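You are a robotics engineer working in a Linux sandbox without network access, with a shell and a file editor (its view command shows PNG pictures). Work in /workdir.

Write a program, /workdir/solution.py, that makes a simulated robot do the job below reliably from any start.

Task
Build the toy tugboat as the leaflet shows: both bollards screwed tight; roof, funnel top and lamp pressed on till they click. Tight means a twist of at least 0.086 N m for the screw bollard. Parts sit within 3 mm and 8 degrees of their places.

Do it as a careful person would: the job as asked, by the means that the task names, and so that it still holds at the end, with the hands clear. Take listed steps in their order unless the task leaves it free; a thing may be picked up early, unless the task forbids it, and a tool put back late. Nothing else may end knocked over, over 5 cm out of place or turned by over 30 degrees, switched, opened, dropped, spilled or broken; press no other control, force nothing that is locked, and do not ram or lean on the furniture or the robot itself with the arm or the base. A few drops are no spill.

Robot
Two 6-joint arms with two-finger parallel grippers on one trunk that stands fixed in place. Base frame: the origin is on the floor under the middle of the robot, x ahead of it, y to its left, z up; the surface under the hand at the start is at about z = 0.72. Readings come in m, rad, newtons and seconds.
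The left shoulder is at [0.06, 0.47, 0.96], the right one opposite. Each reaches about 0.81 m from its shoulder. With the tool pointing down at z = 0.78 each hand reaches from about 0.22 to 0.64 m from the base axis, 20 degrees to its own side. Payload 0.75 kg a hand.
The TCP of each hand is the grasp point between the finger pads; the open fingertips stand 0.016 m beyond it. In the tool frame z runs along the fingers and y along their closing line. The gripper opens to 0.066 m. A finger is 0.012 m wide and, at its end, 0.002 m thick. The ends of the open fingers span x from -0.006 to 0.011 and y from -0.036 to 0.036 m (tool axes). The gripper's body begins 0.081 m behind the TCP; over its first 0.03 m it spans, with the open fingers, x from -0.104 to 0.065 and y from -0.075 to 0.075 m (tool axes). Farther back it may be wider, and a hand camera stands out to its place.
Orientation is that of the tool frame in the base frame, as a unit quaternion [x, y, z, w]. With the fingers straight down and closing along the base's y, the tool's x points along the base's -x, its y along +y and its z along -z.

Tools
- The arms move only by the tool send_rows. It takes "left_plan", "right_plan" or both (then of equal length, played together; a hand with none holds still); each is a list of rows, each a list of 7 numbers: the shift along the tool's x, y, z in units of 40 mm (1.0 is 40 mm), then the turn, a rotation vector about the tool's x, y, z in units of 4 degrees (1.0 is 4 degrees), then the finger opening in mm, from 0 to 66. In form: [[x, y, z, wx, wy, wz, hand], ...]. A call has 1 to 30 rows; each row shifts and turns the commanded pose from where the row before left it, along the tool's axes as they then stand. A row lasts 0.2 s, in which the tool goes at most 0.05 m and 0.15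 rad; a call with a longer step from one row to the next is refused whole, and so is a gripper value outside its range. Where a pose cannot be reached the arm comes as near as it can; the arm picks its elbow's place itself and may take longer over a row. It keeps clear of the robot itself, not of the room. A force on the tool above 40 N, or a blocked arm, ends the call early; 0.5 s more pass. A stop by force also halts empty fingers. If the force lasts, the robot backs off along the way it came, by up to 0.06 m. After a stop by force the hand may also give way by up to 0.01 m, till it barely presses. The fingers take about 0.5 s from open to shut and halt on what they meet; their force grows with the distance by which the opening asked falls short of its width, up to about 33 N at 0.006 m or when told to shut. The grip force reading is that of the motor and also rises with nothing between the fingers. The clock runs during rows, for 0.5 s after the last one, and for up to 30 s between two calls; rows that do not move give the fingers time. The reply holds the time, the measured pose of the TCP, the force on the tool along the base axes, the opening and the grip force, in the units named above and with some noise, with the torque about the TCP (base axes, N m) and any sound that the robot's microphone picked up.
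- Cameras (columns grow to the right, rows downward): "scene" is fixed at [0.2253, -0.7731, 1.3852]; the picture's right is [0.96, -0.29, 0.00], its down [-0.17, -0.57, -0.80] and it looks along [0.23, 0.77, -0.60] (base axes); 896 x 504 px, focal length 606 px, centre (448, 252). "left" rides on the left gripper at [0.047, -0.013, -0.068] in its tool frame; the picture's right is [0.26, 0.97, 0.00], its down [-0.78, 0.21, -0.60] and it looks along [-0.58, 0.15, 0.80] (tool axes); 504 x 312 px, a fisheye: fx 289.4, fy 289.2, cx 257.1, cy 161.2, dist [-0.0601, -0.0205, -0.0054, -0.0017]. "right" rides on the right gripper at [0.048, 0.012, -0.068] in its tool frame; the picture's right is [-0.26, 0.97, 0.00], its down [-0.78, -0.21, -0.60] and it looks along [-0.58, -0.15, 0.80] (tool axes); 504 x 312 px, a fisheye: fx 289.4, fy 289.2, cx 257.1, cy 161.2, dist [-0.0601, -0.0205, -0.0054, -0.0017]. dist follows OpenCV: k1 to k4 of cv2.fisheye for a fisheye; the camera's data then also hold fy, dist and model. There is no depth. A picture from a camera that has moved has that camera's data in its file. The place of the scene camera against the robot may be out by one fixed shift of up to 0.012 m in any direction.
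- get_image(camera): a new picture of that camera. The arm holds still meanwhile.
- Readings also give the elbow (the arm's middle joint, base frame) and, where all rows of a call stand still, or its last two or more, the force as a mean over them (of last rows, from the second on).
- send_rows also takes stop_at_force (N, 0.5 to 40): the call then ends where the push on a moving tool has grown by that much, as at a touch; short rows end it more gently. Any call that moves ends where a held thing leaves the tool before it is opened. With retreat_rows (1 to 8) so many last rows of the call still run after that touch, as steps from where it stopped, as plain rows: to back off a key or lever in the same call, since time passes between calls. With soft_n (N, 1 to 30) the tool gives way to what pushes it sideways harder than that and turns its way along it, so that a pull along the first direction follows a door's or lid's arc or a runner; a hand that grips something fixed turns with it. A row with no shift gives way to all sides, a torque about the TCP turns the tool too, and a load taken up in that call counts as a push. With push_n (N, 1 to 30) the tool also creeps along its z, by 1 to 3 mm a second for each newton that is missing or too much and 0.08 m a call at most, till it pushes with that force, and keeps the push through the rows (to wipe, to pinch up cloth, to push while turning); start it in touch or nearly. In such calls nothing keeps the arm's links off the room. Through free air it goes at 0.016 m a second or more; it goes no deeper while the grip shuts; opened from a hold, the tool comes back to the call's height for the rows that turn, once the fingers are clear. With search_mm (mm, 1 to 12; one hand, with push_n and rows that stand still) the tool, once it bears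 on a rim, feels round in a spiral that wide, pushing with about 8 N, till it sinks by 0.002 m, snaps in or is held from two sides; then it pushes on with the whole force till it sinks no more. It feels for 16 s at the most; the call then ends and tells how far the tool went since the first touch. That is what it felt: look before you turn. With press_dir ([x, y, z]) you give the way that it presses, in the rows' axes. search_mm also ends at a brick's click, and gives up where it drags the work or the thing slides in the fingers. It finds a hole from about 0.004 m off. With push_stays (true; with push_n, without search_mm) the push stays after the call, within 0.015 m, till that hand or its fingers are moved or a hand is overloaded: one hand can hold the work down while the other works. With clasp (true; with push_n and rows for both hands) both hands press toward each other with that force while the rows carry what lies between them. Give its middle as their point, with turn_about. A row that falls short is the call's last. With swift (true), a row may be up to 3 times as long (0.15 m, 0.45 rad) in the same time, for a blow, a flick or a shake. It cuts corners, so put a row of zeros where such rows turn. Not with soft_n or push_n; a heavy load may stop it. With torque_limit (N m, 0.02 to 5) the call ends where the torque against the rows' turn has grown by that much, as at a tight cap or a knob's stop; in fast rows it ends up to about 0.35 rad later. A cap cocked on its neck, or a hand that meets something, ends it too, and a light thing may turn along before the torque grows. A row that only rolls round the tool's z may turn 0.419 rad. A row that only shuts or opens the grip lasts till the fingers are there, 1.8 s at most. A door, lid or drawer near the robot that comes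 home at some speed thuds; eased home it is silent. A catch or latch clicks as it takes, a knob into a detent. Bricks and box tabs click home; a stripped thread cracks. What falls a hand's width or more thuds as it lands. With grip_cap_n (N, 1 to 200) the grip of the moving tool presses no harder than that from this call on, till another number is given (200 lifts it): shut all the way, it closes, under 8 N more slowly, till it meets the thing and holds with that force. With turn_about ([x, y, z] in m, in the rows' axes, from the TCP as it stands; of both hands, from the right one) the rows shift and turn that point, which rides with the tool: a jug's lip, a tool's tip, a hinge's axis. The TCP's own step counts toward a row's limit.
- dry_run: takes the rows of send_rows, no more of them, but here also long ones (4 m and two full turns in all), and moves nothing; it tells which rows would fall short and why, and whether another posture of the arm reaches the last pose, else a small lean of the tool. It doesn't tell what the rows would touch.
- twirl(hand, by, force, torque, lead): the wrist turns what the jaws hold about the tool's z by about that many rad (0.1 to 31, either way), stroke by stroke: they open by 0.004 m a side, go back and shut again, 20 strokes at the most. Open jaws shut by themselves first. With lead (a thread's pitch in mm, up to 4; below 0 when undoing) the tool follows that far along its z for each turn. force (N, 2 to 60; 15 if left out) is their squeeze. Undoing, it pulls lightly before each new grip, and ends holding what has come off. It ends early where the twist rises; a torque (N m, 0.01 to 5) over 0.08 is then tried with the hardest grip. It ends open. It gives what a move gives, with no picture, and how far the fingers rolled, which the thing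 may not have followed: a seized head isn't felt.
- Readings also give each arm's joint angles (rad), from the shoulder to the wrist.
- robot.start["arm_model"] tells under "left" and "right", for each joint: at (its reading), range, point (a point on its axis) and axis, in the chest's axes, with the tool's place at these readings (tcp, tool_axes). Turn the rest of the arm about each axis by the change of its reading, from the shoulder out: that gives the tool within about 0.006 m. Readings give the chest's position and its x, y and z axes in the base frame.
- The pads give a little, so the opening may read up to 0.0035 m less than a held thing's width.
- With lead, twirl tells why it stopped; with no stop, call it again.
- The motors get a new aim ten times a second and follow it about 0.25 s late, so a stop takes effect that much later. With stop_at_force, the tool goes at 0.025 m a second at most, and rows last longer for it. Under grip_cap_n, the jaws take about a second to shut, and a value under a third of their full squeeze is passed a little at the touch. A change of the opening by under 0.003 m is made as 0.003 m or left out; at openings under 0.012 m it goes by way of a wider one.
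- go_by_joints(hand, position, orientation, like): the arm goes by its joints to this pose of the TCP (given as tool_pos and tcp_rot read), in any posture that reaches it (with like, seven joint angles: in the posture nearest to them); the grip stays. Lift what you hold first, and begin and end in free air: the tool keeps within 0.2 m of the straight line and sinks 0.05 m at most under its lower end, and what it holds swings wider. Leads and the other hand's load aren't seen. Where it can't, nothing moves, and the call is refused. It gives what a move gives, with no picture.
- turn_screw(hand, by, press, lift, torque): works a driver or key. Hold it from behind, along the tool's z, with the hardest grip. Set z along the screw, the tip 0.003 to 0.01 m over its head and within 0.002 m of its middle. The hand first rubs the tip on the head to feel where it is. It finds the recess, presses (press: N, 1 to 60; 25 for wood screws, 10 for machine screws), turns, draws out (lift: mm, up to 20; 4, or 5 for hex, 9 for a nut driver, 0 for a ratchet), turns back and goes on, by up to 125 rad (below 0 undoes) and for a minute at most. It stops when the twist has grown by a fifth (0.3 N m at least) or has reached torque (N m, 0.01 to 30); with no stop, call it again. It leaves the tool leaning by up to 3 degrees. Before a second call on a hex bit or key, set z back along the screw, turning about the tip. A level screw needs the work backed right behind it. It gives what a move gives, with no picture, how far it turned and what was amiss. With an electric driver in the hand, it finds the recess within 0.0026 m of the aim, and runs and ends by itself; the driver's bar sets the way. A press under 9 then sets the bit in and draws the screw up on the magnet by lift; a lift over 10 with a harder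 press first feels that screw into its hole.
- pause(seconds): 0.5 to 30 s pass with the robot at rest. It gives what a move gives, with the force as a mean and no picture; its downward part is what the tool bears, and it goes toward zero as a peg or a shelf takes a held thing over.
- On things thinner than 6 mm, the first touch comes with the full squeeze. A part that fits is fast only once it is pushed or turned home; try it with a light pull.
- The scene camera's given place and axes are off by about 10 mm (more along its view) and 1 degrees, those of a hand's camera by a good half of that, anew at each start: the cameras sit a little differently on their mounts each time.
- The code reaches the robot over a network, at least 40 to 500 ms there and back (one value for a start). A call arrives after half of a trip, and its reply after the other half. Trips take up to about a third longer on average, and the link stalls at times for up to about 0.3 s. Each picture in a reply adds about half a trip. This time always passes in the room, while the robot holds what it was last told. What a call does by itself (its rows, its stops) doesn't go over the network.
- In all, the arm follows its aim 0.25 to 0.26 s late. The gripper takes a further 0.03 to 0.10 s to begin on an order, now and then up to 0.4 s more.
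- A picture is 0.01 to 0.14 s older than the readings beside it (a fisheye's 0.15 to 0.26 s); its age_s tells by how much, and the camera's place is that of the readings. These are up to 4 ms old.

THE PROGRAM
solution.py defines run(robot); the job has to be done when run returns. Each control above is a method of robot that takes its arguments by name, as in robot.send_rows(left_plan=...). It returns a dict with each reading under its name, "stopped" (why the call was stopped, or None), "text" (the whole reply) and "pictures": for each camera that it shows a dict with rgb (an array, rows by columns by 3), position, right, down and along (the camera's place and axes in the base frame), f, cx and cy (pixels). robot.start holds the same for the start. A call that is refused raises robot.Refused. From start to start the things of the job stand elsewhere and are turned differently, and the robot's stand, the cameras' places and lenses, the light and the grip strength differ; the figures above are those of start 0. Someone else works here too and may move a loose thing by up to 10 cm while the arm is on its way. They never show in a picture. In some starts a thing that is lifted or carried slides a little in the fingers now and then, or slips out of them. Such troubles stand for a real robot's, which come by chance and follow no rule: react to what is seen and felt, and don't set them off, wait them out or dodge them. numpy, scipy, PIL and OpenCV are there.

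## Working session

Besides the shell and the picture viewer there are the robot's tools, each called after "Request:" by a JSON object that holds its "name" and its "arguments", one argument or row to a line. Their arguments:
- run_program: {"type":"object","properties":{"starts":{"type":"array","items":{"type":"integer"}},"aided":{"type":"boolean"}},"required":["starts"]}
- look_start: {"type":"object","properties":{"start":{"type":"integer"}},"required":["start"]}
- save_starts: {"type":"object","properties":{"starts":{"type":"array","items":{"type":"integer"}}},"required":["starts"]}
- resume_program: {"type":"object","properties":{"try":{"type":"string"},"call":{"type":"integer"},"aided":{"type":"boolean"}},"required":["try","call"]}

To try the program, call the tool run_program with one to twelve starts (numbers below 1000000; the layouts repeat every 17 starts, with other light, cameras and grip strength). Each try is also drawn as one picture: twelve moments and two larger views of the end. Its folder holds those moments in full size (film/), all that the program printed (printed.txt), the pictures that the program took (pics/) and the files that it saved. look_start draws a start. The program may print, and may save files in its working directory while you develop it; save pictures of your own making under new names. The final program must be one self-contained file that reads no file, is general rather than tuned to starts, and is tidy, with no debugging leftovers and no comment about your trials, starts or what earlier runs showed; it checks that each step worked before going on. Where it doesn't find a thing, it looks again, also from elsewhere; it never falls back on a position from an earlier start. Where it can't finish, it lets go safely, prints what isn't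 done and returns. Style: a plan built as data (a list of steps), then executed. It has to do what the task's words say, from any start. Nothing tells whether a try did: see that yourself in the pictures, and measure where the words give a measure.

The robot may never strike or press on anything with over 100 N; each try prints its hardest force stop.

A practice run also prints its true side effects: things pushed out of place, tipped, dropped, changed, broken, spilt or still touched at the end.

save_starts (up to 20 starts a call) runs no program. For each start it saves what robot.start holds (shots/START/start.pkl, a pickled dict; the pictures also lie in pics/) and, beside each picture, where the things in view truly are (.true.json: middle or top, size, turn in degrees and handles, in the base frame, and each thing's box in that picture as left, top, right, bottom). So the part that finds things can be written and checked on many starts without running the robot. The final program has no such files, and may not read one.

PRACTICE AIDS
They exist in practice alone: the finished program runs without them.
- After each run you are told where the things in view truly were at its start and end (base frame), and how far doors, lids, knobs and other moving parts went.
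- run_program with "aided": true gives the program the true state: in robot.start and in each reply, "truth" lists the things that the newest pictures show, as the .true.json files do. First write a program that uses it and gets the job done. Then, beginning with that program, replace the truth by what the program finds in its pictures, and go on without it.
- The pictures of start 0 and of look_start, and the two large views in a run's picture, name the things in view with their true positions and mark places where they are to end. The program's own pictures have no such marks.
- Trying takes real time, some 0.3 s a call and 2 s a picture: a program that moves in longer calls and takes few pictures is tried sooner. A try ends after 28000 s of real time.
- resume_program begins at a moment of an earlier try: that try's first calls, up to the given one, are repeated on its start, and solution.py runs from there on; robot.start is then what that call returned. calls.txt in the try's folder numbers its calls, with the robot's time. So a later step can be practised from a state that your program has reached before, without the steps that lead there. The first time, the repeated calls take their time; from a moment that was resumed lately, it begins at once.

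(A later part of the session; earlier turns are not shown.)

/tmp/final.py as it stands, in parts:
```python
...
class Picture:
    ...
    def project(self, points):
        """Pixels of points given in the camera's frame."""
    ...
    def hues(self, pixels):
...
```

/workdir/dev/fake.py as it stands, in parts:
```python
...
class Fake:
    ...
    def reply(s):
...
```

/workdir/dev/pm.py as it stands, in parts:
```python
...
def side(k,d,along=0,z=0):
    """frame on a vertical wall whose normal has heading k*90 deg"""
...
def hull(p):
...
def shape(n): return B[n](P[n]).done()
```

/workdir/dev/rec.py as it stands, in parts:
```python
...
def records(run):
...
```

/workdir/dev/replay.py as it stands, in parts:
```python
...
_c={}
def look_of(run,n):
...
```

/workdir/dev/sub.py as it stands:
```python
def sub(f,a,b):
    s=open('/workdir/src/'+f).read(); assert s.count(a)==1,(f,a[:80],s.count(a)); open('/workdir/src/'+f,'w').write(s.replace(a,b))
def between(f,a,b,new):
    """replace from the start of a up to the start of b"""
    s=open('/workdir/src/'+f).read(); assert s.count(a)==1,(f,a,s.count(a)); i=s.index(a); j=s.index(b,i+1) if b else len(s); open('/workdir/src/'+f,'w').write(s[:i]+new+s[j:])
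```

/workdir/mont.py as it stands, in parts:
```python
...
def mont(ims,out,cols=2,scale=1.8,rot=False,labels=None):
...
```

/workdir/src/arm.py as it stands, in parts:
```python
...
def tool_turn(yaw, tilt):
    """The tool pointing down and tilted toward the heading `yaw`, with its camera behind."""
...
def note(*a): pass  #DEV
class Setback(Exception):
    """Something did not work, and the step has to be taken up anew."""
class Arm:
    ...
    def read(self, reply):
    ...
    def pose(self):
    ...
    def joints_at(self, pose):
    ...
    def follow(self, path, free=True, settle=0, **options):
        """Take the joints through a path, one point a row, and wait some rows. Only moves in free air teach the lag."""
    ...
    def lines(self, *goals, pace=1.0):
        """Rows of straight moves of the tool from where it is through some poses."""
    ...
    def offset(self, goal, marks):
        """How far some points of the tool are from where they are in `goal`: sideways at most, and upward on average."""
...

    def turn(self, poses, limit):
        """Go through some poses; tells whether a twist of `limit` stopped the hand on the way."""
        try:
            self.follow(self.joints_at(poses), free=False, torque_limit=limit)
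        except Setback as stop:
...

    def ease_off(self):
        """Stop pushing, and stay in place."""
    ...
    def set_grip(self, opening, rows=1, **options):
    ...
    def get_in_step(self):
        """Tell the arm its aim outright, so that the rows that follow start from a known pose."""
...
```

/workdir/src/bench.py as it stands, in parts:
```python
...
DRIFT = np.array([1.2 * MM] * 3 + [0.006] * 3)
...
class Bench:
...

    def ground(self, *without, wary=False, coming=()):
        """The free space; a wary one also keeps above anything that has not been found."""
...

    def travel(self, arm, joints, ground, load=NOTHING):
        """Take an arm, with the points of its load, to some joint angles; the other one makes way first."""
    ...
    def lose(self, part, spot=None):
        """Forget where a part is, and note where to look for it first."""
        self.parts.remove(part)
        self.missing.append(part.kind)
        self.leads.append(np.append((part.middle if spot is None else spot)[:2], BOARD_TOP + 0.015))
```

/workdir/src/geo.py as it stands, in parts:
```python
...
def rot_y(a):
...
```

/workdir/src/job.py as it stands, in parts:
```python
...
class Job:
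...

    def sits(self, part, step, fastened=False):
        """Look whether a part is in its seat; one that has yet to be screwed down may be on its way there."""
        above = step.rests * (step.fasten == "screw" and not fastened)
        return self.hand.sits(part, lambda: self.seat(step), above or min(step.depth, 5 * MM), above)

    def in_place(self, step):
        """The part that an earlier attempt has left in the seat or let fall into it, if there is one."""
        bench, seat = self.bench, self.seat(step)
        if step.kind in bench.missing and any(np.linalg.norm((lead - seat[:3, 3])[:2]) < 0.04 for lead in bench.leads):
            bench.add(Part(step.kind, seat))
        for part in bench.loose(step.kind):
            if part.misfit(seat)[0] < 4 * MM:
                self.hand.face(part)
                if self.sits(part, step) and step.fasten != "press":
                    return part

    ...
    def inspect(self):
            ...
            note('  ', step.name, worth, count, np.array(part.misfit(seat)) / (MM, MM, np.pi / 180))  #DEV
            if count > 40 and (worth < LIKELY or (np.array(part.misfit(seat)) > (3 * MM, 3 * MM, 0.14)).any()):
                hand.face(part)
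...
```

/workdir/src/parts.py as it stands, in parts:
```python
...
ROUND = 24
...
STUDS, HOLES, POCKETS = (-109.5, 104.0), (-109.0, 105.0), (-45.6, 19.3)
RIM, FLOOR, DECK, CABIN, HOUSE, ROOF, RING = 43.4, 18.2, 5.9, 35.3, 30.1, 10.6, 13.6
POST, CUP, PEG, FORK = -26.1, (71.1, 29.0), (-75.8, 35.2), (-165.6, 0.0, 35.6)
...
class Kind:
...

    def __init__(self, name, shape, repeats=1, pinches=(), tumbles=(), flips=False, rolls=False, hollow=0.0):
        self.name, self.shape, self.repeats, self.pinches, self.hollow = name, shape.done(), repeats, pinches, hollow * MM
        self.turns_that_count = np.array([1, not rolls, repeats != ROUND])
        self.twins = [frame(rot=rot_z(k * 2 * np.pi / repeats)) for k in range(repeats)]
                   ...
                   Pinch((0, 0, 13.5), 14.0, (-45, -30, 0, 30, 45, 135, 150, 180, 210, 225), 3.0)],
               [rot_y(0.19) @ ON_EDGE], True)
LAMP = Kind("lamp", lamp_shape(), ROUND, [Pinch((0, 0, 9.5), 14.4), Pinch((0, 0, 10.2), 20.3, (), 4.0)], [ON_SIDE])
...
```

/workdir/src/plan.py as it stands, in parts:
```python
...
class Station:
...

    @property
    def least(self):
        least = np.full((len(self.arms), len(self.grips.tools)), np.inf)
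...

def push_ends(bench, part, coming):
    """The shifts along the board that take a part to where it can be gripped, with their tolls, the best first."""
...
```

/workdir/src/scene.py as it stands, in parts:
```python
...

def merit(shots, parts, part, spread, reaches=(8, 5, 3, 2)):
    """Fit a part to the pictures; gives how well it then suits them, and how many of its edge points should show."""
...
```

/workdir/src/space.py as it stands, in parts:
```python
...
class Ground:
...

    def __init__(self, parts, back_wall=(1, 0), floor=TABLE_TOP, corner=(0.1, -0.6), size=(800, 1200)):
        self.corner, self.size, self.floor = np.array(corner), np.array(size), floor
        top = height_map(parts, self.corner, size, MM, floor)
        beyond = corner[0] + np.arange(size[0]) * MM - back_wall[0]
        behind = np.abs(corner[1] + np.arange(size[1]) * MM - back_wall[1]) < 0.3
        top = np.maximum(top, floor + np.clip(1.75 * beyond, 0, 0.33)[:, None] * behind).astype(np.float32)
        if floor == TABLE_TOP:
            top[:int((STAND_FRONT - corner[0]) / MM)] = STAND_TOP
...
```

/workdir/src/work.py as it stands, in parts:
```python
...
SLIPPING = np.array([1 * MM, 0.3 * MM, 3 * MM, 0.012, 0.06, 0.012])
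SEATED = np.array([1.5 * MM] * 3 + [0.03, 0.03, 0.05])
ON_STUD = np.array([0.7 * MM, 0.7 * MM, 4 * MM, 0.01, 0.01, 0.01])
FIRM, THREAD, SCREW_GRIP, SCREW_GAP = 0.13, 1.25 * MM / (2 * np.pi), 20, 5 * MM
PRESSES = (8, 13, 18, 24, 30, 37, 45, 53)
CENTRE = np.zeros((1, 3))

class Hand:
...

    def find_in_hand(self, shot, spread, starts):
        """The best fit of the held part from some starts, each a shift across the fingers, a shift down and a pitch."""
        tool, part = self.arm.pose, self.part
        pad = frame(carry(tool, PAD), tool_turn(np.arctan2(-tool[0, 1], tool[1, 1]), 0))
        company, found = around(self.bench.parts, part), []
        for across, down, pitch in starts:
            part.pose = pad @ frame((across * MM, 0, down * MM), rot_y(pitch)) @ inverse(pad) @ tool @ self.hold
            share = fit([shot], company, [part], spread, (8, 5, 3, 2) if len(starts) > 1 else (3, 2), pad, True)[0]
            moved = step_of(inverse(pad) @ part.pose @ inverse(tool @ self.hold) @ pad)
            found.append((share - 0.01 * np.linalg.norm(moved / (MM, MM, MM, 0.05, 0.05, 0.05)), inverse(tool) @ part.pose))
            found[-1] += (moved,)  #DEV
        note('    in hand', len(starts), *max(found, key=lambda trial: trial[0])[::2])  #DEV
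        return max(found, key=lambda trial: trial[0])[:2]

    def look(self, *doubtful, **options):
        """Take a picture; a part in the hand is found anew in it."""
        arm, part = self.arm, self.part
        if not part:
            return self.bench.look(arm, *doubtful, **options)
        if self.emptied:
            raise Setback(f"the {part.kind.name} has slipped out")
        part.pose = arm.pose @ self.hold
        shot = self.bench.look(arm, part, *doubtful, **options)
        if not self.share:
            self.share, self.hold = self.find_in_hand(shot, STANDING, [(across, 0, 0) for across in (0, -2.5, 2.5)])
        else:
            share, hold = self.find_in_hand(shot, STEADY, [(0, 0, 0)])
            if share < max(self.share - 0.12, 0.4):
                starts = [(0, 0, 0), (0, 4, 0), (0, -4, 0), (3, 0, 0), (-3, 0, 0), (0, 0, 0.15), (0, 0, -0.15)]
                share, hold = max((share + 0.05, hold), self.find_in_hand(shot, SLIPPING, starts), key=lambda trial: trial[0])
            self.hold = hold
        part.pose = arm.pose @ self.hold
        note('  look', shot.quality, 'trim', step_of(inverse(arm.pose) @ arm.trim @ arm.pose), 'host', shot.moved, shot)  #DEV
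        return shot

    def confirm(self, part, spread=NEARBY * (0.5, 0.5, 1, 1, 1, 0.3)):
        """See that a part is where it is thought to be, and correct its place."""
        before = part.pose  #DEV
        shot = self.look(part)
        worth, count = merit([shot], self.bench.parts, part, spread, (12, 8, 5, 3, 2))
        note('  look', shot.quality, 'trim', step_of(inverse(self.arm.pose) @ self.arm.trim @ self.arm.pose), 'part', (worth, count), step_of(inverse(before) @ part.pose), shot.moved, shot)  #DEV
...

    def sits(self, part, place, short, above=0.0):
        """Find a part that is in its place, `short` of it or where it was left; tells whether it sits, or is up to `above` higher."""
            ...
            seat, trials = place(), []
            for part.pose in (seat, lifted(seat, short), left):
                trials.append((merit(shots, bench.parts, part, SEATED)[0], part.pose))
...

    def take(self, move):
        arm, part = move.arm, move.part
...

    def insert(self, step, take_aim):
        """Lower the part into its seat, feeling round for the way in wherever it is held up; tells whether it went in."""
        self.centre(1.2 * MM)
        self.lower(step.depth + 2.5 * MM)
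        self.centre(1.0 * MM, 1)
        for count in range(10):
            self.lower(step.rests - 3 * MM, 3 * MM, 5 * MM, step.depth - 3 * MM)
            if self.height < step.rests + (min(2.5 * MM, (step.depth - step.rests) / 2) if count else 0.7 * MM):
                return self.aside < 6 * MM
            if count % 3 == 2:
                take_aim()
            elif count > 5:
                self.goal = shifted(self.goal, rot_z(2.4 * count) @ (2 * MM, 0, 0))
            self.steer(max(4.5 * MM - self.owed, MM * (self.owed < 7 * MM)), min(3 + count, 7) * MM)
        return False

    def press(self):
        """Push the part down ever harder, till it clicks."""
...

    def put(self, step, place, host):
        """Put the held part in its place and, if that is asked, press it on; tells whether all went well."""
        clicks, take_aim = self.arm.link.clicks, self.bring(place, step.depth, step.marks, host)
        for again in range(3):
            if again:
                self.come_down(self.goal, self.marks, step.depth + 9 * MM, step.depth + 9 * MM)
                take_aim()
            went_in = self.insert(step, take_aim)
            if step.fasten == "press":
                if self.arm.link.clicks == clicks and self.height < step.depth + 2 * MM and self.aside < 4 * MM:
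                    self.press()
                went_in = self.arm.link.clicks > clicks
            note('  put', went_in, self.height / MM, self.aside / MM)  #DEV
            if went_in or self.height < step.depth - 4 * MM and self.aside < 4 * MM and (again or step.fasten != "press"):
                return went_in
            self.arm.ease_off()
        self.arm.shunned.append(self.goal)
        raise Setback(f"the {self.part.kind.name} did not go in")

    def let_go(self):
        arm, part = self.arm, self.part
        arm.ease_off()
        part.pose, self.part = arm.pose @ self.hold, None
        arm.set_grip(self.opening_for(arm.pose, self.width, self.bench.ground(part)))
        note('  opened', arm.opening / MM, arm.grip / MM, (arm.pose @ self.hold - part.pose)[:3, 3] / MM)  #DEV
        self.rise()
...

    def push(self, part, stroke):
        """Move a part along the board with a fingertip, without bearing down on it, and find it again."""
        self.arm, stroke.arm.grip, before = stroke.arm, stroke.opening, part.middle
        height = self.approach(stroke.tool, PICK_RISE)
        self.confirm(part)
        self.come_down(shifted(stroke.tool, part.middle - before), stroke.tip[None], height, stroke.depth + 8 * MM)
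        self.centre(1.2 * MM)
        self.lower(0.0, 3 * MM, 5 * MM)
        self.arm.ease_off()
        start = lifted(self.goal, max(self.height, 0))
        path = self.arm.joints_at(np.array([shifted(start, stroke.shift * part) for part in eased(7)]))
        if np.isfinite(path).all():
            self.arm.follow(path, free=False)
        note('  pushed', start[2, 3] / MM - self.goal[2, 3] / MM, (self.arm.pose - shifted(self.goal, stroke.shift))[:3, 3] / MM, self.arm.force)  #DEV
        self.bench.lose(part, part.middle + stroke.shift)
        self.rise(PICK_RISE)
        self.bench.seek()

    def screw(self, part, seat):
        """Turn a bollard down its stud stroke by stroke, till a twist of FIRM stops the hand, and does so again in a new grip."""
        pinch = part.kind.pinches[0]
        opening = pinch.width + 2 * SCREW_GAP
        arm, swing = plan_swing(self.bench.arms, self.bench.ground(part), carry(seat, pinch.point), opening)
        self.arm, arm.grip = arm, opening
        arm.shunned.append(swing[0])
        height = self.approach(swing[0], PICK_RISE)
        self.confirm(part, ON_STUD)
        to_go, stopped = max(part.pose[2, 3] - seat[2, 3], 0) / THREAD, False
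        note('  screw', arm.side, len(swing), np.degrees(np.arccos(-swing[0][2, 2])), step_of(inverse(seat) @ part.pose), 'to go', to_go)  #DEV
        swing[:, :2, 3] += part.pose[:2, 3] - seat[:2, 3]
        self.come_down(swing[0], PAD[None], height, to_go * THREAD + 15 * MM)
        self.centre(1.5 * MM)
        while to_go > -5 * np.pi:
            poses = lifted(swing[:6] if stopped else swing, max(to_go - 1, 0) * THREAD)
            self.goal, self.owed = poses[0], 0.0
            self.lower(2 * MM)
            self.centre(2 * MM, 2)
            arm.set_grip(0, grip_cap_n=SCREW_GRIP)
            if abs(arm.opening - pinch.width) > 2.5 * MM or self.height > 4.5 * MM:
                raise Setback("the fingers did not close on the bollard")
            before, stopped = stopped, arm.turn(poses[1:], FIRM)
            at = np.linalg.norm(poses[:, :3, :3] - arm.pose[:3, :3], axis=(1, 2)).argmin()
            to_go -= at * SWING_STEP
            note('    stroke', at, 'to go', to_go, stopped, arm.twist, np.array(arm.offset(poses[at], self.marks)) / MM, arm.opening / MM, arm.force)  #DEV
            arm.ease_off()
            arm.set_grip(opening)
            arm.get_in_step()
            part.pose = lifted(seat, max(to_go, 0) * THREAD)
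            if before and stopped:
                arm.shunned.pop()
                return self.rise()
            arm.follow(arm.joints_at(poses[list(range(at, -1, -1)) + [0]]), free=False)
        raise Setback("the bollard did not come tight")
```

```bash
cd /workdir/dev && python3 - <<'EOF'
from sub import *
sub('parts.py','43.4, 18.2, 5.9, 35.3, 30.1, 10.6, 13.6','43.4, 18.2, 5.9, 35.3, 30.9, 10.6, 13.9')
# swivel
sub('parts.py','flips=False, rolls=False, hollow=0.0):','flips=False, rolls=False, swivels=False, hollow=0.0):')
sub('parts.py','self.turns_that_count = np.array([1, not rolls, repeats != ROUND])','self.swivels, self.turns_that_count = swivels, np.array([1, not rolls, repeats != ROUND])')
sub('parts.py','[rot_y(0.19) @ ON_EDGE], True)','[rot_y(0.19) @ ON_EDGE], True, swivels=True)')
sub('scene.py','def merit(shots','''def swivelled(shots, part, pose):
    """A part's pose and, if the part can swivel, that pose turned till its outer end falls on its colour in the pictures."""
    if not part.kind.swivels:
        return [pose]
    points = part.shape.skin(2 * MM)
    points = points[points[:, 0] > part.shape.high[0] / 2]
    poses = [pose @ frame(rot=rot_z(angle)) for angle in np.radians(range(0, 360, 2))]
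    shown = [sum(shot.picture.hues(shot.picture.project(carry(inverse(shot.camera) @ each, points)))[:, part.shape.paints[0]].mean()
                 for shot in shots) for each in poses]
    return [pose, poses[np.argmax(shown)]]


def merit(shots''')
between('work.py','    def find_in_hand','    def confirm','''    def find_in_hand(self, shot, spread, starts):
        """The best fit of the held part from some starts, each a shift across the fingers, a shift down and a pitch."""
        tool, part = self.arm.pose, self.part
        pad = frame(carry(tool, PAD), tool_turn(np.arctan2(-tool[0, 1], tool[1, 1]), 0))
        company, found = around(self.bench.parts, part), []
        for across, down, pitch in starts:
            start = pad @ frame((across * MM, 0, down * MM), rot_y(pitch)) @ inverse(pad) @ tool @ self.hold
            for part.pose in swivelled([shot], part, start):
                share = fit([shot], company, [part], spread, (8, 5, 3, 2) if len(starts) > 1 else (3, 2), pad, True)[0]
                moved = step_of(inverse(pad) @ part.pose @ inverse(tool @ self.hold) @ pad)
                found.append((share - 0.01 * np.linalg.norm(moved / (MM, MM, MM, 0.05, 0.05, 0.05)), inverse(tool) @ part.pose))
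                found[-1] += (moved,)  #DEV
        note('    in hand', len(starts), *max(found, key=lambda trial: trial[0])[::2])  #DEV
        return max(found, key=lambda trial: trial[0])[:2]

    def look(self, *doubtful, **options):
        """Take a picture; a part in the hand is found anew in it, and counts as having slid only if that plainly shows."""
        arm, part = self.arm, self.part
        if not part:
            return self.bench.look(arm, *doubtful, **options)
        if self.emptied:
            raise Setback(f"the {part.kind.name} has slipped out")
        part.pose = arm.pose @ self.hold
        shot = self.bench.look(arm, part, *doubtful, **options)
        if not self.share:
            self.share, self.hold = self.find_in_hand(shot, STANDING, [(across, 0, 0) for across in (0, -2.5, 2.5)])
        else:
            share, hold = self.find_in_hand(shot, STEADY, [(0, 0, 0)])
            if share < max(self.share - 0.12, 0.4):
                better, slid = self.find_in_hand(shot, SLIPPING, SLIPS)
                before, after = (shot.picture.project(carry(inverse(arm.mount) @ each, part.shape.vertices)) for each in (hold, slid))
                note('    slid?', better - share, np.linalg.norm(after - before, axis=1).mean())  #DEV
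                if better > share + 0.05 and np.linalg.norm(after - before, axis=1).mean() > 4:
                    hold = slid
            self.hold = hold
        part.pose = arm.pose @ self.hold
        note('  look', shot.quality, 'trim', step_of(inverse(arm.pose) @ arm.trim @ arm.pose), 'host', shot.moved, shot)  #DEV
        return shot

''')
sub('work.py','SEATED = np.array','SLIPS = ((0, 0, 0), (0, 4, 0), (0, -4, 0), (3, 0, 0), (-3, 0, 0), (0, 0, 0.15), (0, 0, -0.15))\nSEATED = np.array')
sub('work.py','for part.pose in (seat, lifted(seat, short), left):','for part.pose in (*swivelled(shots, part, seat), lifted(seat, short), left):')
between('work.py','    def take(self','    @property\n    def grips','''    def close_on(self, move):
        """Bring the fingers down beside a part and shut them on it."""
        arm, part = move.arm, move.part
        self.arm, arm.grip = arm, self.opening_for(part.pose @ move.tool, move.width, self.bench.ground(part))
        height = self.approach(part.pose @ move.tool, PICK_RISE)
        self.confirm(part)
        goal = part.pose @ move.tool
        arm.shunned.append(goal)
        self.come_down(goal, PAD + np.outer((-0.5, 0.5), (0, move.width, 0)), height, min(part.top - carry(goal, PAD)[2] + 8 * MM, height - 10 * MM))
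        self.centre(max((arm.grip - move.width) / 4, 1.5 * MM))
        self.lower(MM)
        self.centre(1.5 * MM, 1)
        if self.height > 3 * MM:
            raise Setback(f"the fingers did not get down beside the {part.kind.name}")
        arm.set_grip(0, grip_cap_n=200)
        note('  gripped', arm.opening / MM, move.width / MM, self.aside / MM, self.height / MM)  #DEV
        if not -5 * MM < arm.opening - move.width < 2 * MM:
            raise Setback(f"the fingers did not close on the {part.kind.name}")

    def take(self, move):
        """Grip a part, see how it sits in the fingers, and lift it."""
        self.close_on(move)
        miss = step_of(frame(-PAD) @ inverse(self.arm.pose) @ self.goal @ frame(PAD)) * (1, 0, 1, 0, 1, 0)
        self.part, self.width, self.share = move.part, self.arm.opening + MM, 0.0
        self.hold = frame(PAD) @ nudge(miss) @ frame(-PAD) @ inverse(move.tool)
        self.look(spread=DRIFT / 2)
        self.rise(PICK_RISE)
        self.arm.shunned.pop()

    def turn_back(self, part, seat):
        """Turn a part that has swivelled in its seat toward its proper heading, without lifting it."""
        move, share = plan_turn(self.bench, part, seat)
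        self.close_on(move)
        arm, angle, axis = self.arm, wrap(heading(seat) - heading(part.pose)) * share, part.pose[:3, 3]
        note('  turn back', np.degrees(angle), share, move.toll)  #DEV
        self.goal, part.pose = spun(arm.pose, angle, axis), spun(part.pose, angle, axis)
        arm.follow(arm.lines(spun(arm.pose, angle / 2, axis), self.goal), free=False, settle=2)
        arm.ease_off()
        arm.set_grip(self.opening_for(arm.pose, move.width, self.bench.ground(part)))
        self.rise()
        arm.shunned.pop()

''')
sub('plan.py','def push_ends(','''def plan_turn(bench, part, seat):
    """A grip in which a part can be turned on the spot toward a seat's heading, and by what share of the way."""
    grips, ground = Grips(part.kind), bench.ground(part)
    start, angle, choices = Station(bench.arms, grips, part.pose).among(ground), wrap(heading(seat) - heading(part.pose)), []
    for share in (1, 0.6, 0.3):
        end = Station(bench.arms, grips, spun(part.pose, angle * share, part.pose[:3, 3])).among(ground)
        choices.append((Move(part, start, end, extra=10 / share + 4 * abs(angle) * share), share))
    move, share = min(choices, key=lambda choice: choice[0].toll)
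    if not np.isfinite(move.toll):
        raise Setback(f"the {part.kind.name} cannot be turned")
    return move, share


def push_ends(''')
between('work.py','    def insert(self','    def press(self','''    def insert(self, step, take_aim):
        """Lower the part into its seat, feeling round for the way in wherever it is held up; tells whether it went in."""
        self.centre(1.2 * MM)
        self.lower(step.depth + 3 * MM)
        self.centre(1.0 * MM, 1)
        for count in range(step.circles + 1):
            if count:
                if count % 3 == 0:
                    take_aim()
                self.steer(max(4.5 * MM - self.owed, MM * (self.owed < 7 * MM)), min(2 + count, 7) * MM)
            self.lower(step.rests - 3 * MM, 3 * MM, 5 * MM, step.depth - 3 * MM)
            if self.height < step.rests + (min(2.5 * MM, (step.depth - step.rests) / 2) if count else 0.7 * MM):
                return self.aside < 6 * MM
        return False

''')
between('work.py','    def put(self','    def let_go','''    def put(self, step, place, host):
        """Put the held part in its place and, if that is asked, press it on; tells whether all went well.

        A part that is held up on its way in is lifted, and offered again a little to one side."""
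        arm, clicks, take_aim = self.arm, self.arm.link.clicks, self.bring(place, step.depth, step.marks, host)
        offers, presses = OFFERS[:4] if step.circles else OFFERS, 0
        for count, offer in enumerate(offers):
            if count:
                arm.ease_off()
                self.come_down(self.goal, self.marks, step.depth + 8 * MM, step.depth + 8 * MM)
                take_aim()
                self.goal = shifted(self.goal, rot_z(heading(self.goal)) @ offer)
            went_in = self.insert(step, take_aim)
            if step.fasten == "press":
                if arm.link.clicks == clicks and self.height < step.rests + 3.2 * MM and self.aside < 4 * MM:
                    self.press()
                    presses += 1
                went_in = arm.link.clicks > clicks
            note('  put', went_in, self.height / MM, self.aside / MM)  #DEV
            if went_in or presses > 1 or step.fasten != "press" and self.height < step.depth - 4 * MM and self.aside < 4 * MM:
                return went_in
        arm.shunned.append(self.goal)
        raise Setback(f"the {self.part.kind.name} did not go in")

''')
sub('work.py','CENTRE = np','OFFERS = level([(0, 0), (0, 0), (1.4, 0), (-1.4, 0), (0, 1.2), (0, -1.2), (0, 0), (2.6, 0), (-2.6, 0), (1.4, 1.4), (-1.4, -1.4)], 0) * MM\nCENTRE = np')
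between('work.py','    def push(self','    def screw(self','''    def push(self, part, stroke):
        """Move a part along the board with a fingertip, without bearing down on it, and find it again."""
        arm, before, count = stroke.arm, part.middle, int(np.linalg.norm(stroke.shift) / (8 * MM)) + 1
        self.arm, arm.grip = arm, stroke.opening
        height = self.approach(stroke.tool, PICK_RISE)
        self.confirm(part)
        arm.shunned.append(stroke.tool)
        self.come_down(shifted(stroke.tool, part.middle - before), stroke.tip[None], height, stroke.depth + 8 * MM)
        self.centre(1.2 * MM)
        self.lower(0.0)
        if self.height > 3 * MM:
            raise Setback(f"the finger did not get down to the {part.kind.name}")
        for ahead in [stroke.shift / count] * count + [0]:
            self.goal = shifted(self.goal, ahead)
            self.steer(min(self.height, 5 * MM - self.owed))
        note('  pushed', self.height / MM, self.aside / MM, arm.force)  #DEV
        self.bench.lose(part, part.middle + stroke.shift)
        self.rise(PICK_RISE)
        self.bench.seek()
        if all(np.linalg.norm(other.middle - part.middle) > 5 * MM for other in self.bench.loose(part.kind)):
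            arm.shunned.pop()

''')
between('work.py','    def screw(self',None,'''    def screw(self, part, seat):
        """Turn a bollard down its stud stroke by stroke till the twist rises, and then on till it reads TIGHT."""
        pinch = part.kind.pinches[0]
        opening = pinch.width + 2 * SCREW_GAP
        arm, swing = plan_swing(self.bench.arms, self.bench.ground(part), carry(seat, pinch.point), opening)
        self.arm, arm.grip = arm, opening
        arm.shunned.append(swing[0])
        height = self.approach(swing[0], PICK_RISE)
        self.confirm(part, ON_STUD)
        to_go, stiff, squeeze = max(part.pose[2, 3] - seat[2, 3], 0) / THREAD, False, SCREW_GRIP
        note('  screw', arm.side, len(swing), np.degrees(np.arccos(-swing[0][2, 2])), step_of(inverse(seat) @ part.pose), 'to go', to_go)  #DEV
        swing[:, :2, 3] += part.pose[:2, 3] - seat[:2, 3]
        self.come_down(swing[0], PAD[None], height, to_go * THREAD + 15 * MM)
        self.centre(1.5 * MM)
        for _ in range(int((to_go + 5 * np.pi) / (len(swing) - 1) / SWING_STEP) + 5):
            poses = lifted(swing[:4] if stiff else swing, max(to_go - 1, 0) * THREAD)
            self.goal, self.owed = poses[0], 0.0
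            self.lower(2 * MM)
            self.centre(2 * MM, 2)
            arm.set_grip(0, grip_cap_n=squeeze)
            if abs(arm.opening - pinch.width) > 2.5 * MM or self.height > 4.5 * MM:
                raise Setback("the fingers did not close on the bollard")
            stopped = arm.turn(poses[1:], **{} if stiff else {"torque_limit": STIFF})
            at = np.linalg.norm(poses[:, :3, :3] - arm.pose[:3, :3], axis=(1, 2)).argmin()
            to_go, twist = to_go - at * SWING_STEP, arm.twist
            note('    stroke', at, 'to go', to_go, stopped, arm.twist, np.array(arm.offset(poses[at], self.marks)) / MM, arm.opening / MM, arm.force, 'TEST' * stiff, str(arm.link.reply.get('heard')))  #DEV
            arm.ease_off()
            arm.set_grip(opening)
            arm.get_in_step()
            part.pose = lifted(seat, max(to_go, 0) * THREAD)
            if stiff and twist > TIGHT:
                arm.shunned.pop()
                return self.rise()
            if stiff and twist > STIFF:
                squeeze = min(squeeze + 3, SCREW_GRIP + 9)
            stiff = stopped or twist > STIFF
            arm.follow(arm.joints_at(poses[list(range(at, -1, -1)) + [0]]), free=False)
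        raise Setback("the bollard did not come tight")
''')
sub('work.py','FIRM, THREAD, SCREW_GRIP, SCREW_GAP = 0.13,','STIFF, TIGHT, THREAD, SCREW_GRIP, SCREW_GAP = 0.13, 0.18,')
sub('arm.py','''    def turn(self, poses, limit):
        """Go through some poses; tells whether a twist of `limit` stopped the hand on the way."""''','''    def turn(self, poses, **options):
        """Go through some poses; tells whether a limit on the twist stopped the hand on the way."""''')
sub('arm.py','free=False, torque_limit=limit)','free=False, **options)')
# wall
sub('space.py','def __init__(self, parts, back_wall=(1, 0), floor','def __init__(self, parts, back_wall=np.ones_like, floor')
between('space.py','        beyond = corner[0]','        if floor == TABLE_TOP','''        beyond = corner[0] + np.arange(size[0])[:, None] * MM - back_wall(corner[1] + np.arange(size[1]) * MM)
        top = np.maximum(top, floor + np.clip(1.75 * beyond, 0, 0.33)).astype(np.float32)
''')
between('bench.py','    def ground(self','    def travel','''    def leaflet_foot(self, along):
        """How far ahead the leaflet may begin at some places along the table: behind the hull, and behind any part that lies there."""
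        x, y = self.hull.pose[:2, 3] + (0.14, 0.05) if self.hull else (0.6, 0)
        foot = np.where(np.abs(along - y) < 0.3, x, 1.0)
        for part in self.parts:
            if not part.fitted and part.middle[0] > x - 0.025:
                foot = np.maximum(foot, (part.middle[0] + part.shape.radius + 0.015) * (np.abs(along - part.middle[1]) < 0.08))
        return foot

    def ground(self, *without, wary=False, coming=()):
        """The free space; a wary one also keeps above anything that has not been found."""
        return Ground([part for part in self.parts if part not in without] + [UNKNOWN] * wary + list(coming), self.leaflet_foot)

''')
sub('bench.py','''        self.parts.remove(part)
        self.missing.append(part.kind)
        self.leads.append(np.append((part.middle if spot is None else spot)[:2], BOARD_TOP + 0.015))''','''        if part in self.parts:
            self.parts.remove(part)
            self.missing.append(part.kind)
            self.leads.append(np.append((part.middle if spot is None else spot)[:2], BOARD_TOP + 0.015))''')
between('job.py','    def sits(self','    def in_place','''    def sits(self, part, step, fastened=False):
        """Look whether a part is in its seat, and turn it back if it has only swivelled.

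        One that has yet to be screwed down may be on its way there."""
        above = step.rests * (step.fasten == "screw" and not fastened)
        for turns_left in range(4, -1, -1):
            if self.hand.sits(part, lambda: self.seat(step), above or min(step.depth, 5 * MM), above):
                return True
            seat = self.seat(step)
            in_seat = part in self.bench.parts and np.linalg.norm((part.pose - seat)[:3, 3]) < 3 * MM
            if not (turns_left and part.kind.swivels and in_seat and part.misfit(seat)[2] > 0.06):
                return False
            self.hand.turn_back(part, seat)

''')
sub('job.py','''            if part.misfit(seat)[0] < 4 * MM:''','''            if min(part.misfit(seat)[0], np.hypot(*(part.pose - seat)[:2, 3])) < 4 * MM:''')
sub('job.py','(3 * MM, 3 * MM, 0.14)','(3 * MM, 3 * MM, 0.09)')
EOF
grep -n "FIRM" ../src/*.py; grep -v "steer\|in hand\|  look\|opened\|saved\|stroke" ../runs/029_start12/log.txt | cut -c1-170 | awk '$1>=735 && $1<=900' | head -60
```

```text
 736   put True -0.69 0.64
 740   sits? [100.1 78.3 94.4] 2.04 -1.44 0.43 None/boat/[1.1 1.3 0.6] o0740
 743   sits? [80.3 80.6 79.7] 0.51 -0.19 1.45 None/boat/[1.9 1.4 0.5] o0743
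 743 time port life ring 1344 real 1969 cpu 146
 743 STEP starboard life ring
 743 life ring left tilt -30.00 toll 1.41 
 750   gripped 30.40 32.00 1.77 1.25
 763   put True -0.80 0.50
 767   sits? [80.8 65.8 74.2] 0.52 -1.71 0.30 None/boat/[1.9 1.8 0.4] o0767
 767 time starboard life ring 1380 real 2023 cpu 149
 767 STEP cabin
 767 cabin right tilt 25.00 toll 12.58 relay
 776   gripped 54.90 55.70 0.62 1.57
 780 !! setback cabin the right arm was stopped: stopped in row 5 (right hand): the held thing left the tool; the commanded pose is now the measured one
 782 STEP cabin
 791   seek [659.6 -293.6 743.0] [cabin] o0791 o0791 o0791
 802   seek [440.3 70.7 738.0] [cabin] o0802 o0802 o0802
 802   doubtful cabin 0.53 [300.7 -77.8 748.4] 90.00
 813   seek [300.7 -77.8 748.4] [cabin] o0813 o0813 o0813
 824   seek [640.3 70.7 738.0] [cabin] o0824 o0824 o0824
 824   doubtful cabin 0.65 [708.8 173.6 763.9] 0.00
 824   doubtful cabin 0.61 [730.8 44.2 763.9] 0.00
 824   doubtful cabin 0.58 [710.1 107.5 763.9] 0.00
 824   doubtful cabin 0.53 [681.1 -11.0 755.9] 90.00
 833   seek [708.8 173.6 763.9] [cabin] o0833 o0833 o0833
 833   doubtful cabin 0.55 [806.1 112.4 763.9] 0.00
 833   doubtful cabin 0.55 [711.0 210.8 763.9] 0.00
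 833   doubtful cabin 0.55 [710.8 291.1 763.9] 0.00
 833   doubtful cabin 0.53 [711.2 139.0 763.9] 0.00
 842   seek [730.8 44.2 763.9] [cabin] o0842 o0842 o0842
 842   doubtful cabin 0.54 [688.1 111.4 771.4] 0.00
 851   seek [710.1 107.5 763.9] [cabin] o0851 o0851 o0851
 851   doubtful cabin 0.59 [710.3 4.1 763.9] 0.00
 851   doubtful cabin 0.57 [709.8 145.5 763.9] 0.00
 851   doubtful cabin 0.54 [815.2 121.1 763.9] 0.00
 851   doubtful cabin 0.54 [710.0 78.6 763.9] 0.00
 862   seek [440.3 -109.3 738.0] [cabin] o0862 o0862 o0862
 862   doubtful cabin 0.66 [301.2 -47.3 763.9] 0.00
 871   seek [301.2 -47.3 763.9] [cabin] o0871 o0871 o0871
 880   seek [640.3 -109.3 738.0] [cabin] o0880 o0880 o0880
 891   seek [440.3 260.7 738.0] [cabin] o0891 o0891 o0891
 891   doubtful cabin 0.59 [289.6 241.6 763.9] 0.00
 891   doubtful cabin 0.58 [436.4 363.5 763.9] 0.00
 891   doubtful cabin 0.58 [512.1 363.9 763.9] 0.00
 891   doubtful cabin 0.58 [577.2 364.1 763.9] 0.00
```

```bash
cd /workdir/dev && cat > t46.py <<'EOF'
from t43 import *
run='029_start12'
look_of(run,791); R,G=__import__('replay')._c[run]
ks=[k for k in G if 774<=k<=791]; print(ks)
for n,name,kw,r in R:
    if n in(776,779,780,781,791): print(n,[(t['centre'],t['yaw'],t['tilt'],t['foot_top_z']) for t in r.get('truth',[]) if 'cabin' in t['name']])
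os.system('python3 /workdir/mont.py /workdir/v/a.png 2 1 '+' '.join(G[k][0] for k in ks[-4:]))
EOF
python3 t46.py
```

```text
[777, 785, 788, 791]
776 [([0.661, -0.299, 0.772], 9.0, 0, [0.728, 0.816])]
779 [([0.654, -0.3, 0.81], 9.0, 0, [0.766, 0.854])]
780 [([0.668, -0.267, 0.75], -36.0, 116, [0.706, 0.794])]
781 [([0.668, -0.267, 0.75], -36.0, 116, [0.706, 0.794])]
791 [([0.668, -0.267, 0.75], -36.0, 116, [0.706, 0.794])]
```

View /workdir/v/a.png

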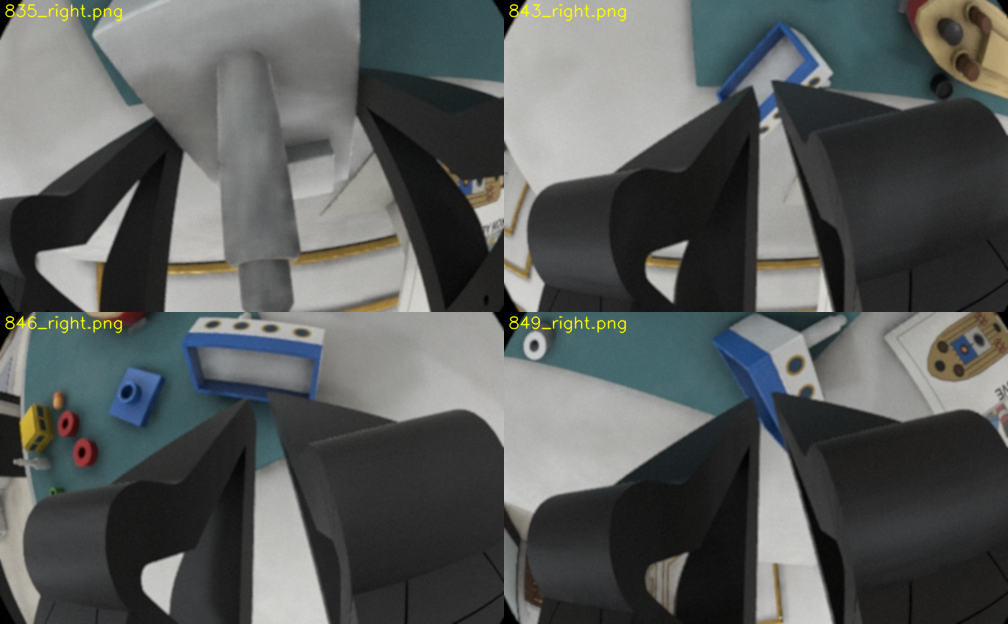

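```bash
cd /workdir/dev && cat > t47.py <<'EOF'
"""what slipped, from where, and how it landed"""
from harness import *
from rec import records
import glob
for d in sorted(sum((glob.glob(f'/workdir/runs/{r}*') for r in sys.argv[1:]),[])):
    run=os.path.basename(d)
    if not os.path.exists(d+'/rec.pkl'): continue
    R=records(run); picks=0; out=[]; T=[(n,r['truth']) for n,name,kw,r in R if r.get('truth')]
    L=open(d+'/log.txt').read().split('\n'); grips=[(int(l.split()[0])) for l in L if 'gripped' in l]
    base=int(open(d+'/base').read()) if os.path.exists(d+'/base') else 0
    for i,(n,name,kw,r) in enumerate(R):
        if r.get('stopped') and 'left the tool' in r['stopped']:
            side='left' if 'left hand' in r['stopped'] else 'right'; g=[k for k in grips if k<=n+base]
            if not g or n+base-g[-1]>14: continue
            what=[l for l in L if l.strip() and ' tilt ' in l and int(l.split()[0])<=n+base][-1].split(' tilt ')[0].split(None,1)[1]
            p=np.array(r[side+'_tool_pos']); p0=np.array(R[g[-1]-base][3][side+'_tool_pos'])
            key=what.rsplit(' ',1)[0].split()[-1]; later=[t for m,ts in T if n+1<=m<=n+14 for t in ts if key in t['name']]
            t=min(later[::-1],key=lambda t:np.linalg.norm(np.array(t['centre'])[:2]-p[:2])) if later else None
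            print(run,n+base,'pick no',len(g),'%-22s'%what,'up %.0f across %.0f'%((p-p0)[2]*1000,np.hypot(*(p-p0)[:2])*1000),'->',t and ('off %.0f z %.0f tilt %.0f'%(np.hypot(*(np.array(t['centre'])-p)[:2])*1000,t['foot_top_z'][0]*1000-728,t['tilt'])))
    print(run,'picks',len(grips))
EOF
python3 t47.py 025 026 027 028 029
```

```text
025_start0 picks 13
025_start12 picks 10
025_start13 96 pick no 1 deck left              up 32 across 0 -> off 1 z 0 tilt 0
025_start13 picks 9
025_start16 picks 11
025_start2 picks 14
025_start3 picks 11
025_start6 picks 14
025_start9 picks 14
026_start0 picks 0
026_start1 picks 0
026_start2 picks 0
026_start3 picks 0
026_start4 picks 0
026_start7 picks 0
026_start8 picks 0
026_start9 picks 0
027_start1 picks 9
027_start12 66 pick no 1 ballast weight left    up 100 across 154 -> off 31 z 0 tilt 0
027_start12 717 pick no 13 life ring left         up 108 across 140 -> off 66 z 0 tilt 0
027_start12 picks 13
027_start13 93 pick no 2 ballast weight left    up 73 across 8 -> off 4 z 0 tilt 0
027_start13 picks 10
027_start15 picks 9
027_start16 picks 9
027_start5 picks 11
027_start6 picks 8
027_start7 picks 8
028_start12 picks 5
028_start13 picks 3
028_start15 picks 6
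028_start16 picks 3
028_start6 306 pick no 3 bollard left           up 31 across 5 -> off 258 z 0 tilt 0
028_start6 picks 5
028_start7 picks 4
029_start0 picks 24
029_start12 137 pick no 1 ballast weight left    up 96 across 154 -> off 32 z 0 tilt 0
029_start12 282 pick no 6 bollard left           up 82 across 4 -> off 2 z 0 tilt 0
029_start12 780 pick no 15 cabin right            up 118 across 11 -> off 31 z -22 tilt 116
029_start12 picks 16
029_start13 picks 22
029_start14 153 pick no 4 ballast weight right   up 28 across 13 -> off 17 z 0 tilt 0
029_start14 picks 30
029_start15 130 pick no 1 ballast weight left    up 77 across 165 -> off 112 z -8 tilt 0
029_start15 picks 21
029_start16 picks 20
029_start6 picks 22
029_start7 112 pick no 2 ballast weight left    up 30 across 1 -> off 8 z 0 tilt 0
029_start7 picks 24
```

```bash
cd /workdir; ls; wc -l src/*.py; cat solution.py; cat dev/harness.py; cat build.py
```

```text
build.py
dev
m.sh
mont.py
pics
runs
shots
solution.py
src
src_bak_027
src_bak_028
src_bak_029
start0
v
   295 src/arm.py
   245 src/bench.py
   258 src/geo.py
   174 src/job.py
   213 src/parts.py
   261 src/plan.py
   325 src/scene.py
   155 src/space.py
    37 src/steps.py
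   174 src/vis.py
   415 src/work.py
  2552 total
import sys; sys.path[:0]=['/workdir/dev']
from harness import *
def run(robot):
    jobmod.TRIES=3
    dev_run(robot,limit=110)
"""dev harness: logging, overlays and state pickles"""
import sys; sys.path[:0]=['/workdir/src','/workdir/dev','/workdir']
import job as jobmod,pickle,time,os,traceback
from job import *
from rec import Rec,TimeUp
from draw import overlay
np.set_printoptions(linewidth=250,suppress=True,legacy='1.25',precision=2)
U=np.array([MM]*3+[np.pi/180]*3)
KINDS={k.name:k for k in KIT+[HULL,DECK_PLATE,BOARD]}
class H: job=None; robot=None; base=0; log=None
def fmt(x):
    if isinstance(x,Shot):
        n=H.robot.n+H.base; B=H.job.bench
        cv2.imwrite(f'o{n:04d}.jpg',overlay(x.picture,x.camera,[(p.shape,p.pose) for p in B.parts]+x.hand(),reach=2,spacing=3.0)); 
        pickle.dump(dict(side=x.arm.side,camera=x.camera,mount=x.arm.mount,opening=x.opening,parts=[(p.kind.name,p.pose) for p in B.parts]),open(f'o{n:04d}.pkl','wb'))
        return f'o{n:04d}'
    if isinstance(x,np.ndarray): return '['+' '.join(f'{v:.1f}' for v in (x/U if x.shape==(6,) else x.ravel()))+']'
    if isinstance(x,list): return '['+','.join(fmt(v) for v in x)+']'
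    if isinstance(x,tuple): return '/'.join(fmt(v) for v in x)
    if isinstance(x,(float,np.floating)): return f'{x:.2f}'
    return str(x)
def note(*a):
    H.log and H.log.write(f'{H.robot.n+H.base:4d} '+' '.join(fmt(x) for x in a)+'\n'); H.log and H.log.flush()
for m in list(sys.modules.values()):
    if getattr(m,'__file__',None) and '/workdir/src' in m.__file__: m.note=note
def save(job,tag):
    B=job.bench; P=B.parts; ix=lambda p:None if p is None else P.index(p); n=H.robot.n+H.base
    st=dict(n=n,arms=[{k:v for k,v in a.__dict__.items() if k!='link'} for a in B.arms],parts=[(p.kind.name,p.pose,p.fitted) for p in P],missing=[k.name for k in B.missing],
        hull=ix(B.hull),board=ix(B.board),leads=B.leads,done={k:ix(p) for k,p in job.fitted.items() if p in P},hand={k:v for k,v in job.hand.__dict__.items() if k not in('bench','arm','part')},arm=job.hand.arm and job.hand.arm.side,part=ix(job.hand.part))
    pickle.dump(st,open(f'state{n:04d}.pkl','wb')); note('== saved',tag)
def restore(job,path):
    st=pickle.load(open(path,'rb')); B=job.bench; H.base=st['n']
    for a,d in zip(B.arms,st['arms']): a.__dict__.update(d)
    B.parts=[Part(KINDS[k],p) for k,p,f in st['parts']]
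    for p,x in zip(B.parts,st['parts']): p.fitted=x[2]
    g=lambda i:None if i is None else B.parts[i]
    B.missing=[KINDS[k] for k in st['missing']]; B.hull,B.board=g(st['hull']),g(st['board']); B.leads=st.get('leads',[]); job.fitted={k:g(i) for k,i in st['done'].items()}
    job.hand.__dict__.update(st['hand']); job.hand.part=g(st['part']); job.hand.arm=st['arm'] and [a for a in B.arms if a.side==st['arm']][0]
def begin(robot,state=None):
    H.robot=Rec(robot); H.log=open('log.txt','w'); H.job=job=Job(H.robot)
    if state: restore(job,state)
    open('base','w').write(str(H.base))
    return job
def dev_run(robot,skip=(),limit=100,state=None,until=None):
    """the real job, but a failed step does not end it"""
    job=begin(robot,state); H.robot.limit=time.time()+limit*60; t0=time.time()
    STEPS[:]=[s for s in STEPS if not any(k in s.name for k in skip)]
    if until: del STEPS[[s.name for s in STEPS].index(until)+1:]
    real=job.persist; bad=[]
    def persist(name,action,*a):
        if state and name in('survey','clearing the way'): return
        if a and a[0].host not in job.fitted or name in bad: return
        if name=='inspection': STEPS[:]=[s for s in STEPS if s.name in job.fitted]
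        try: real(name,action,*a)
        except Exception as e:
            note('!!!! FAILED',name,str(e) if isinstance(e,Setback) else traceback.format_exc()); print('FAILED',name,repr(e)[:200]); bad.append(name)
            if name=='survey' or len(bad)>4: raise TimeUp()
            try: job.hand.recover()
            except Exception: note('!!!! recover',traceback.format_exc()); raise TimeUp()
        note('time',name,round(job.link.reply['clock']),'real',round(time.time()-t0),'cpu',round(time.process_time())); save(job,name)
    job.persist=persist
    try: job.build(); persist('winding up',job.wind_up)
    except TimeUp: print('TIME UP')
    print('undone',[s.name for s in job.undone],'astray',[s.name for s in job.astray])
"""concatenate the sources into one tidy file"""
import re,sys
ORDER='geo vis arm parts space scene bench plan steps work job'.split()
out=[open('/workdir/src/head.txt').read().rstrip('\n')+'\n']
for name in ORDER:
    lines=[l for l in open(f'/workdir/src/{name}.py').read().split('\n') if '#DEV' not in l and not re.match(r'from \w+ import \*',l)]
    out.append('\n'.join(lines).strip('\n')+'\n')
text=out[0]+out[1]+''.join('\n\n'+t for t in out[2:])
text=re.sub(r'\n{4,}','\n\n\n',text)
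open(sys.argv[1] if len(sys.argv)>1 else '/workdir/solution.py','w').write(text)
```

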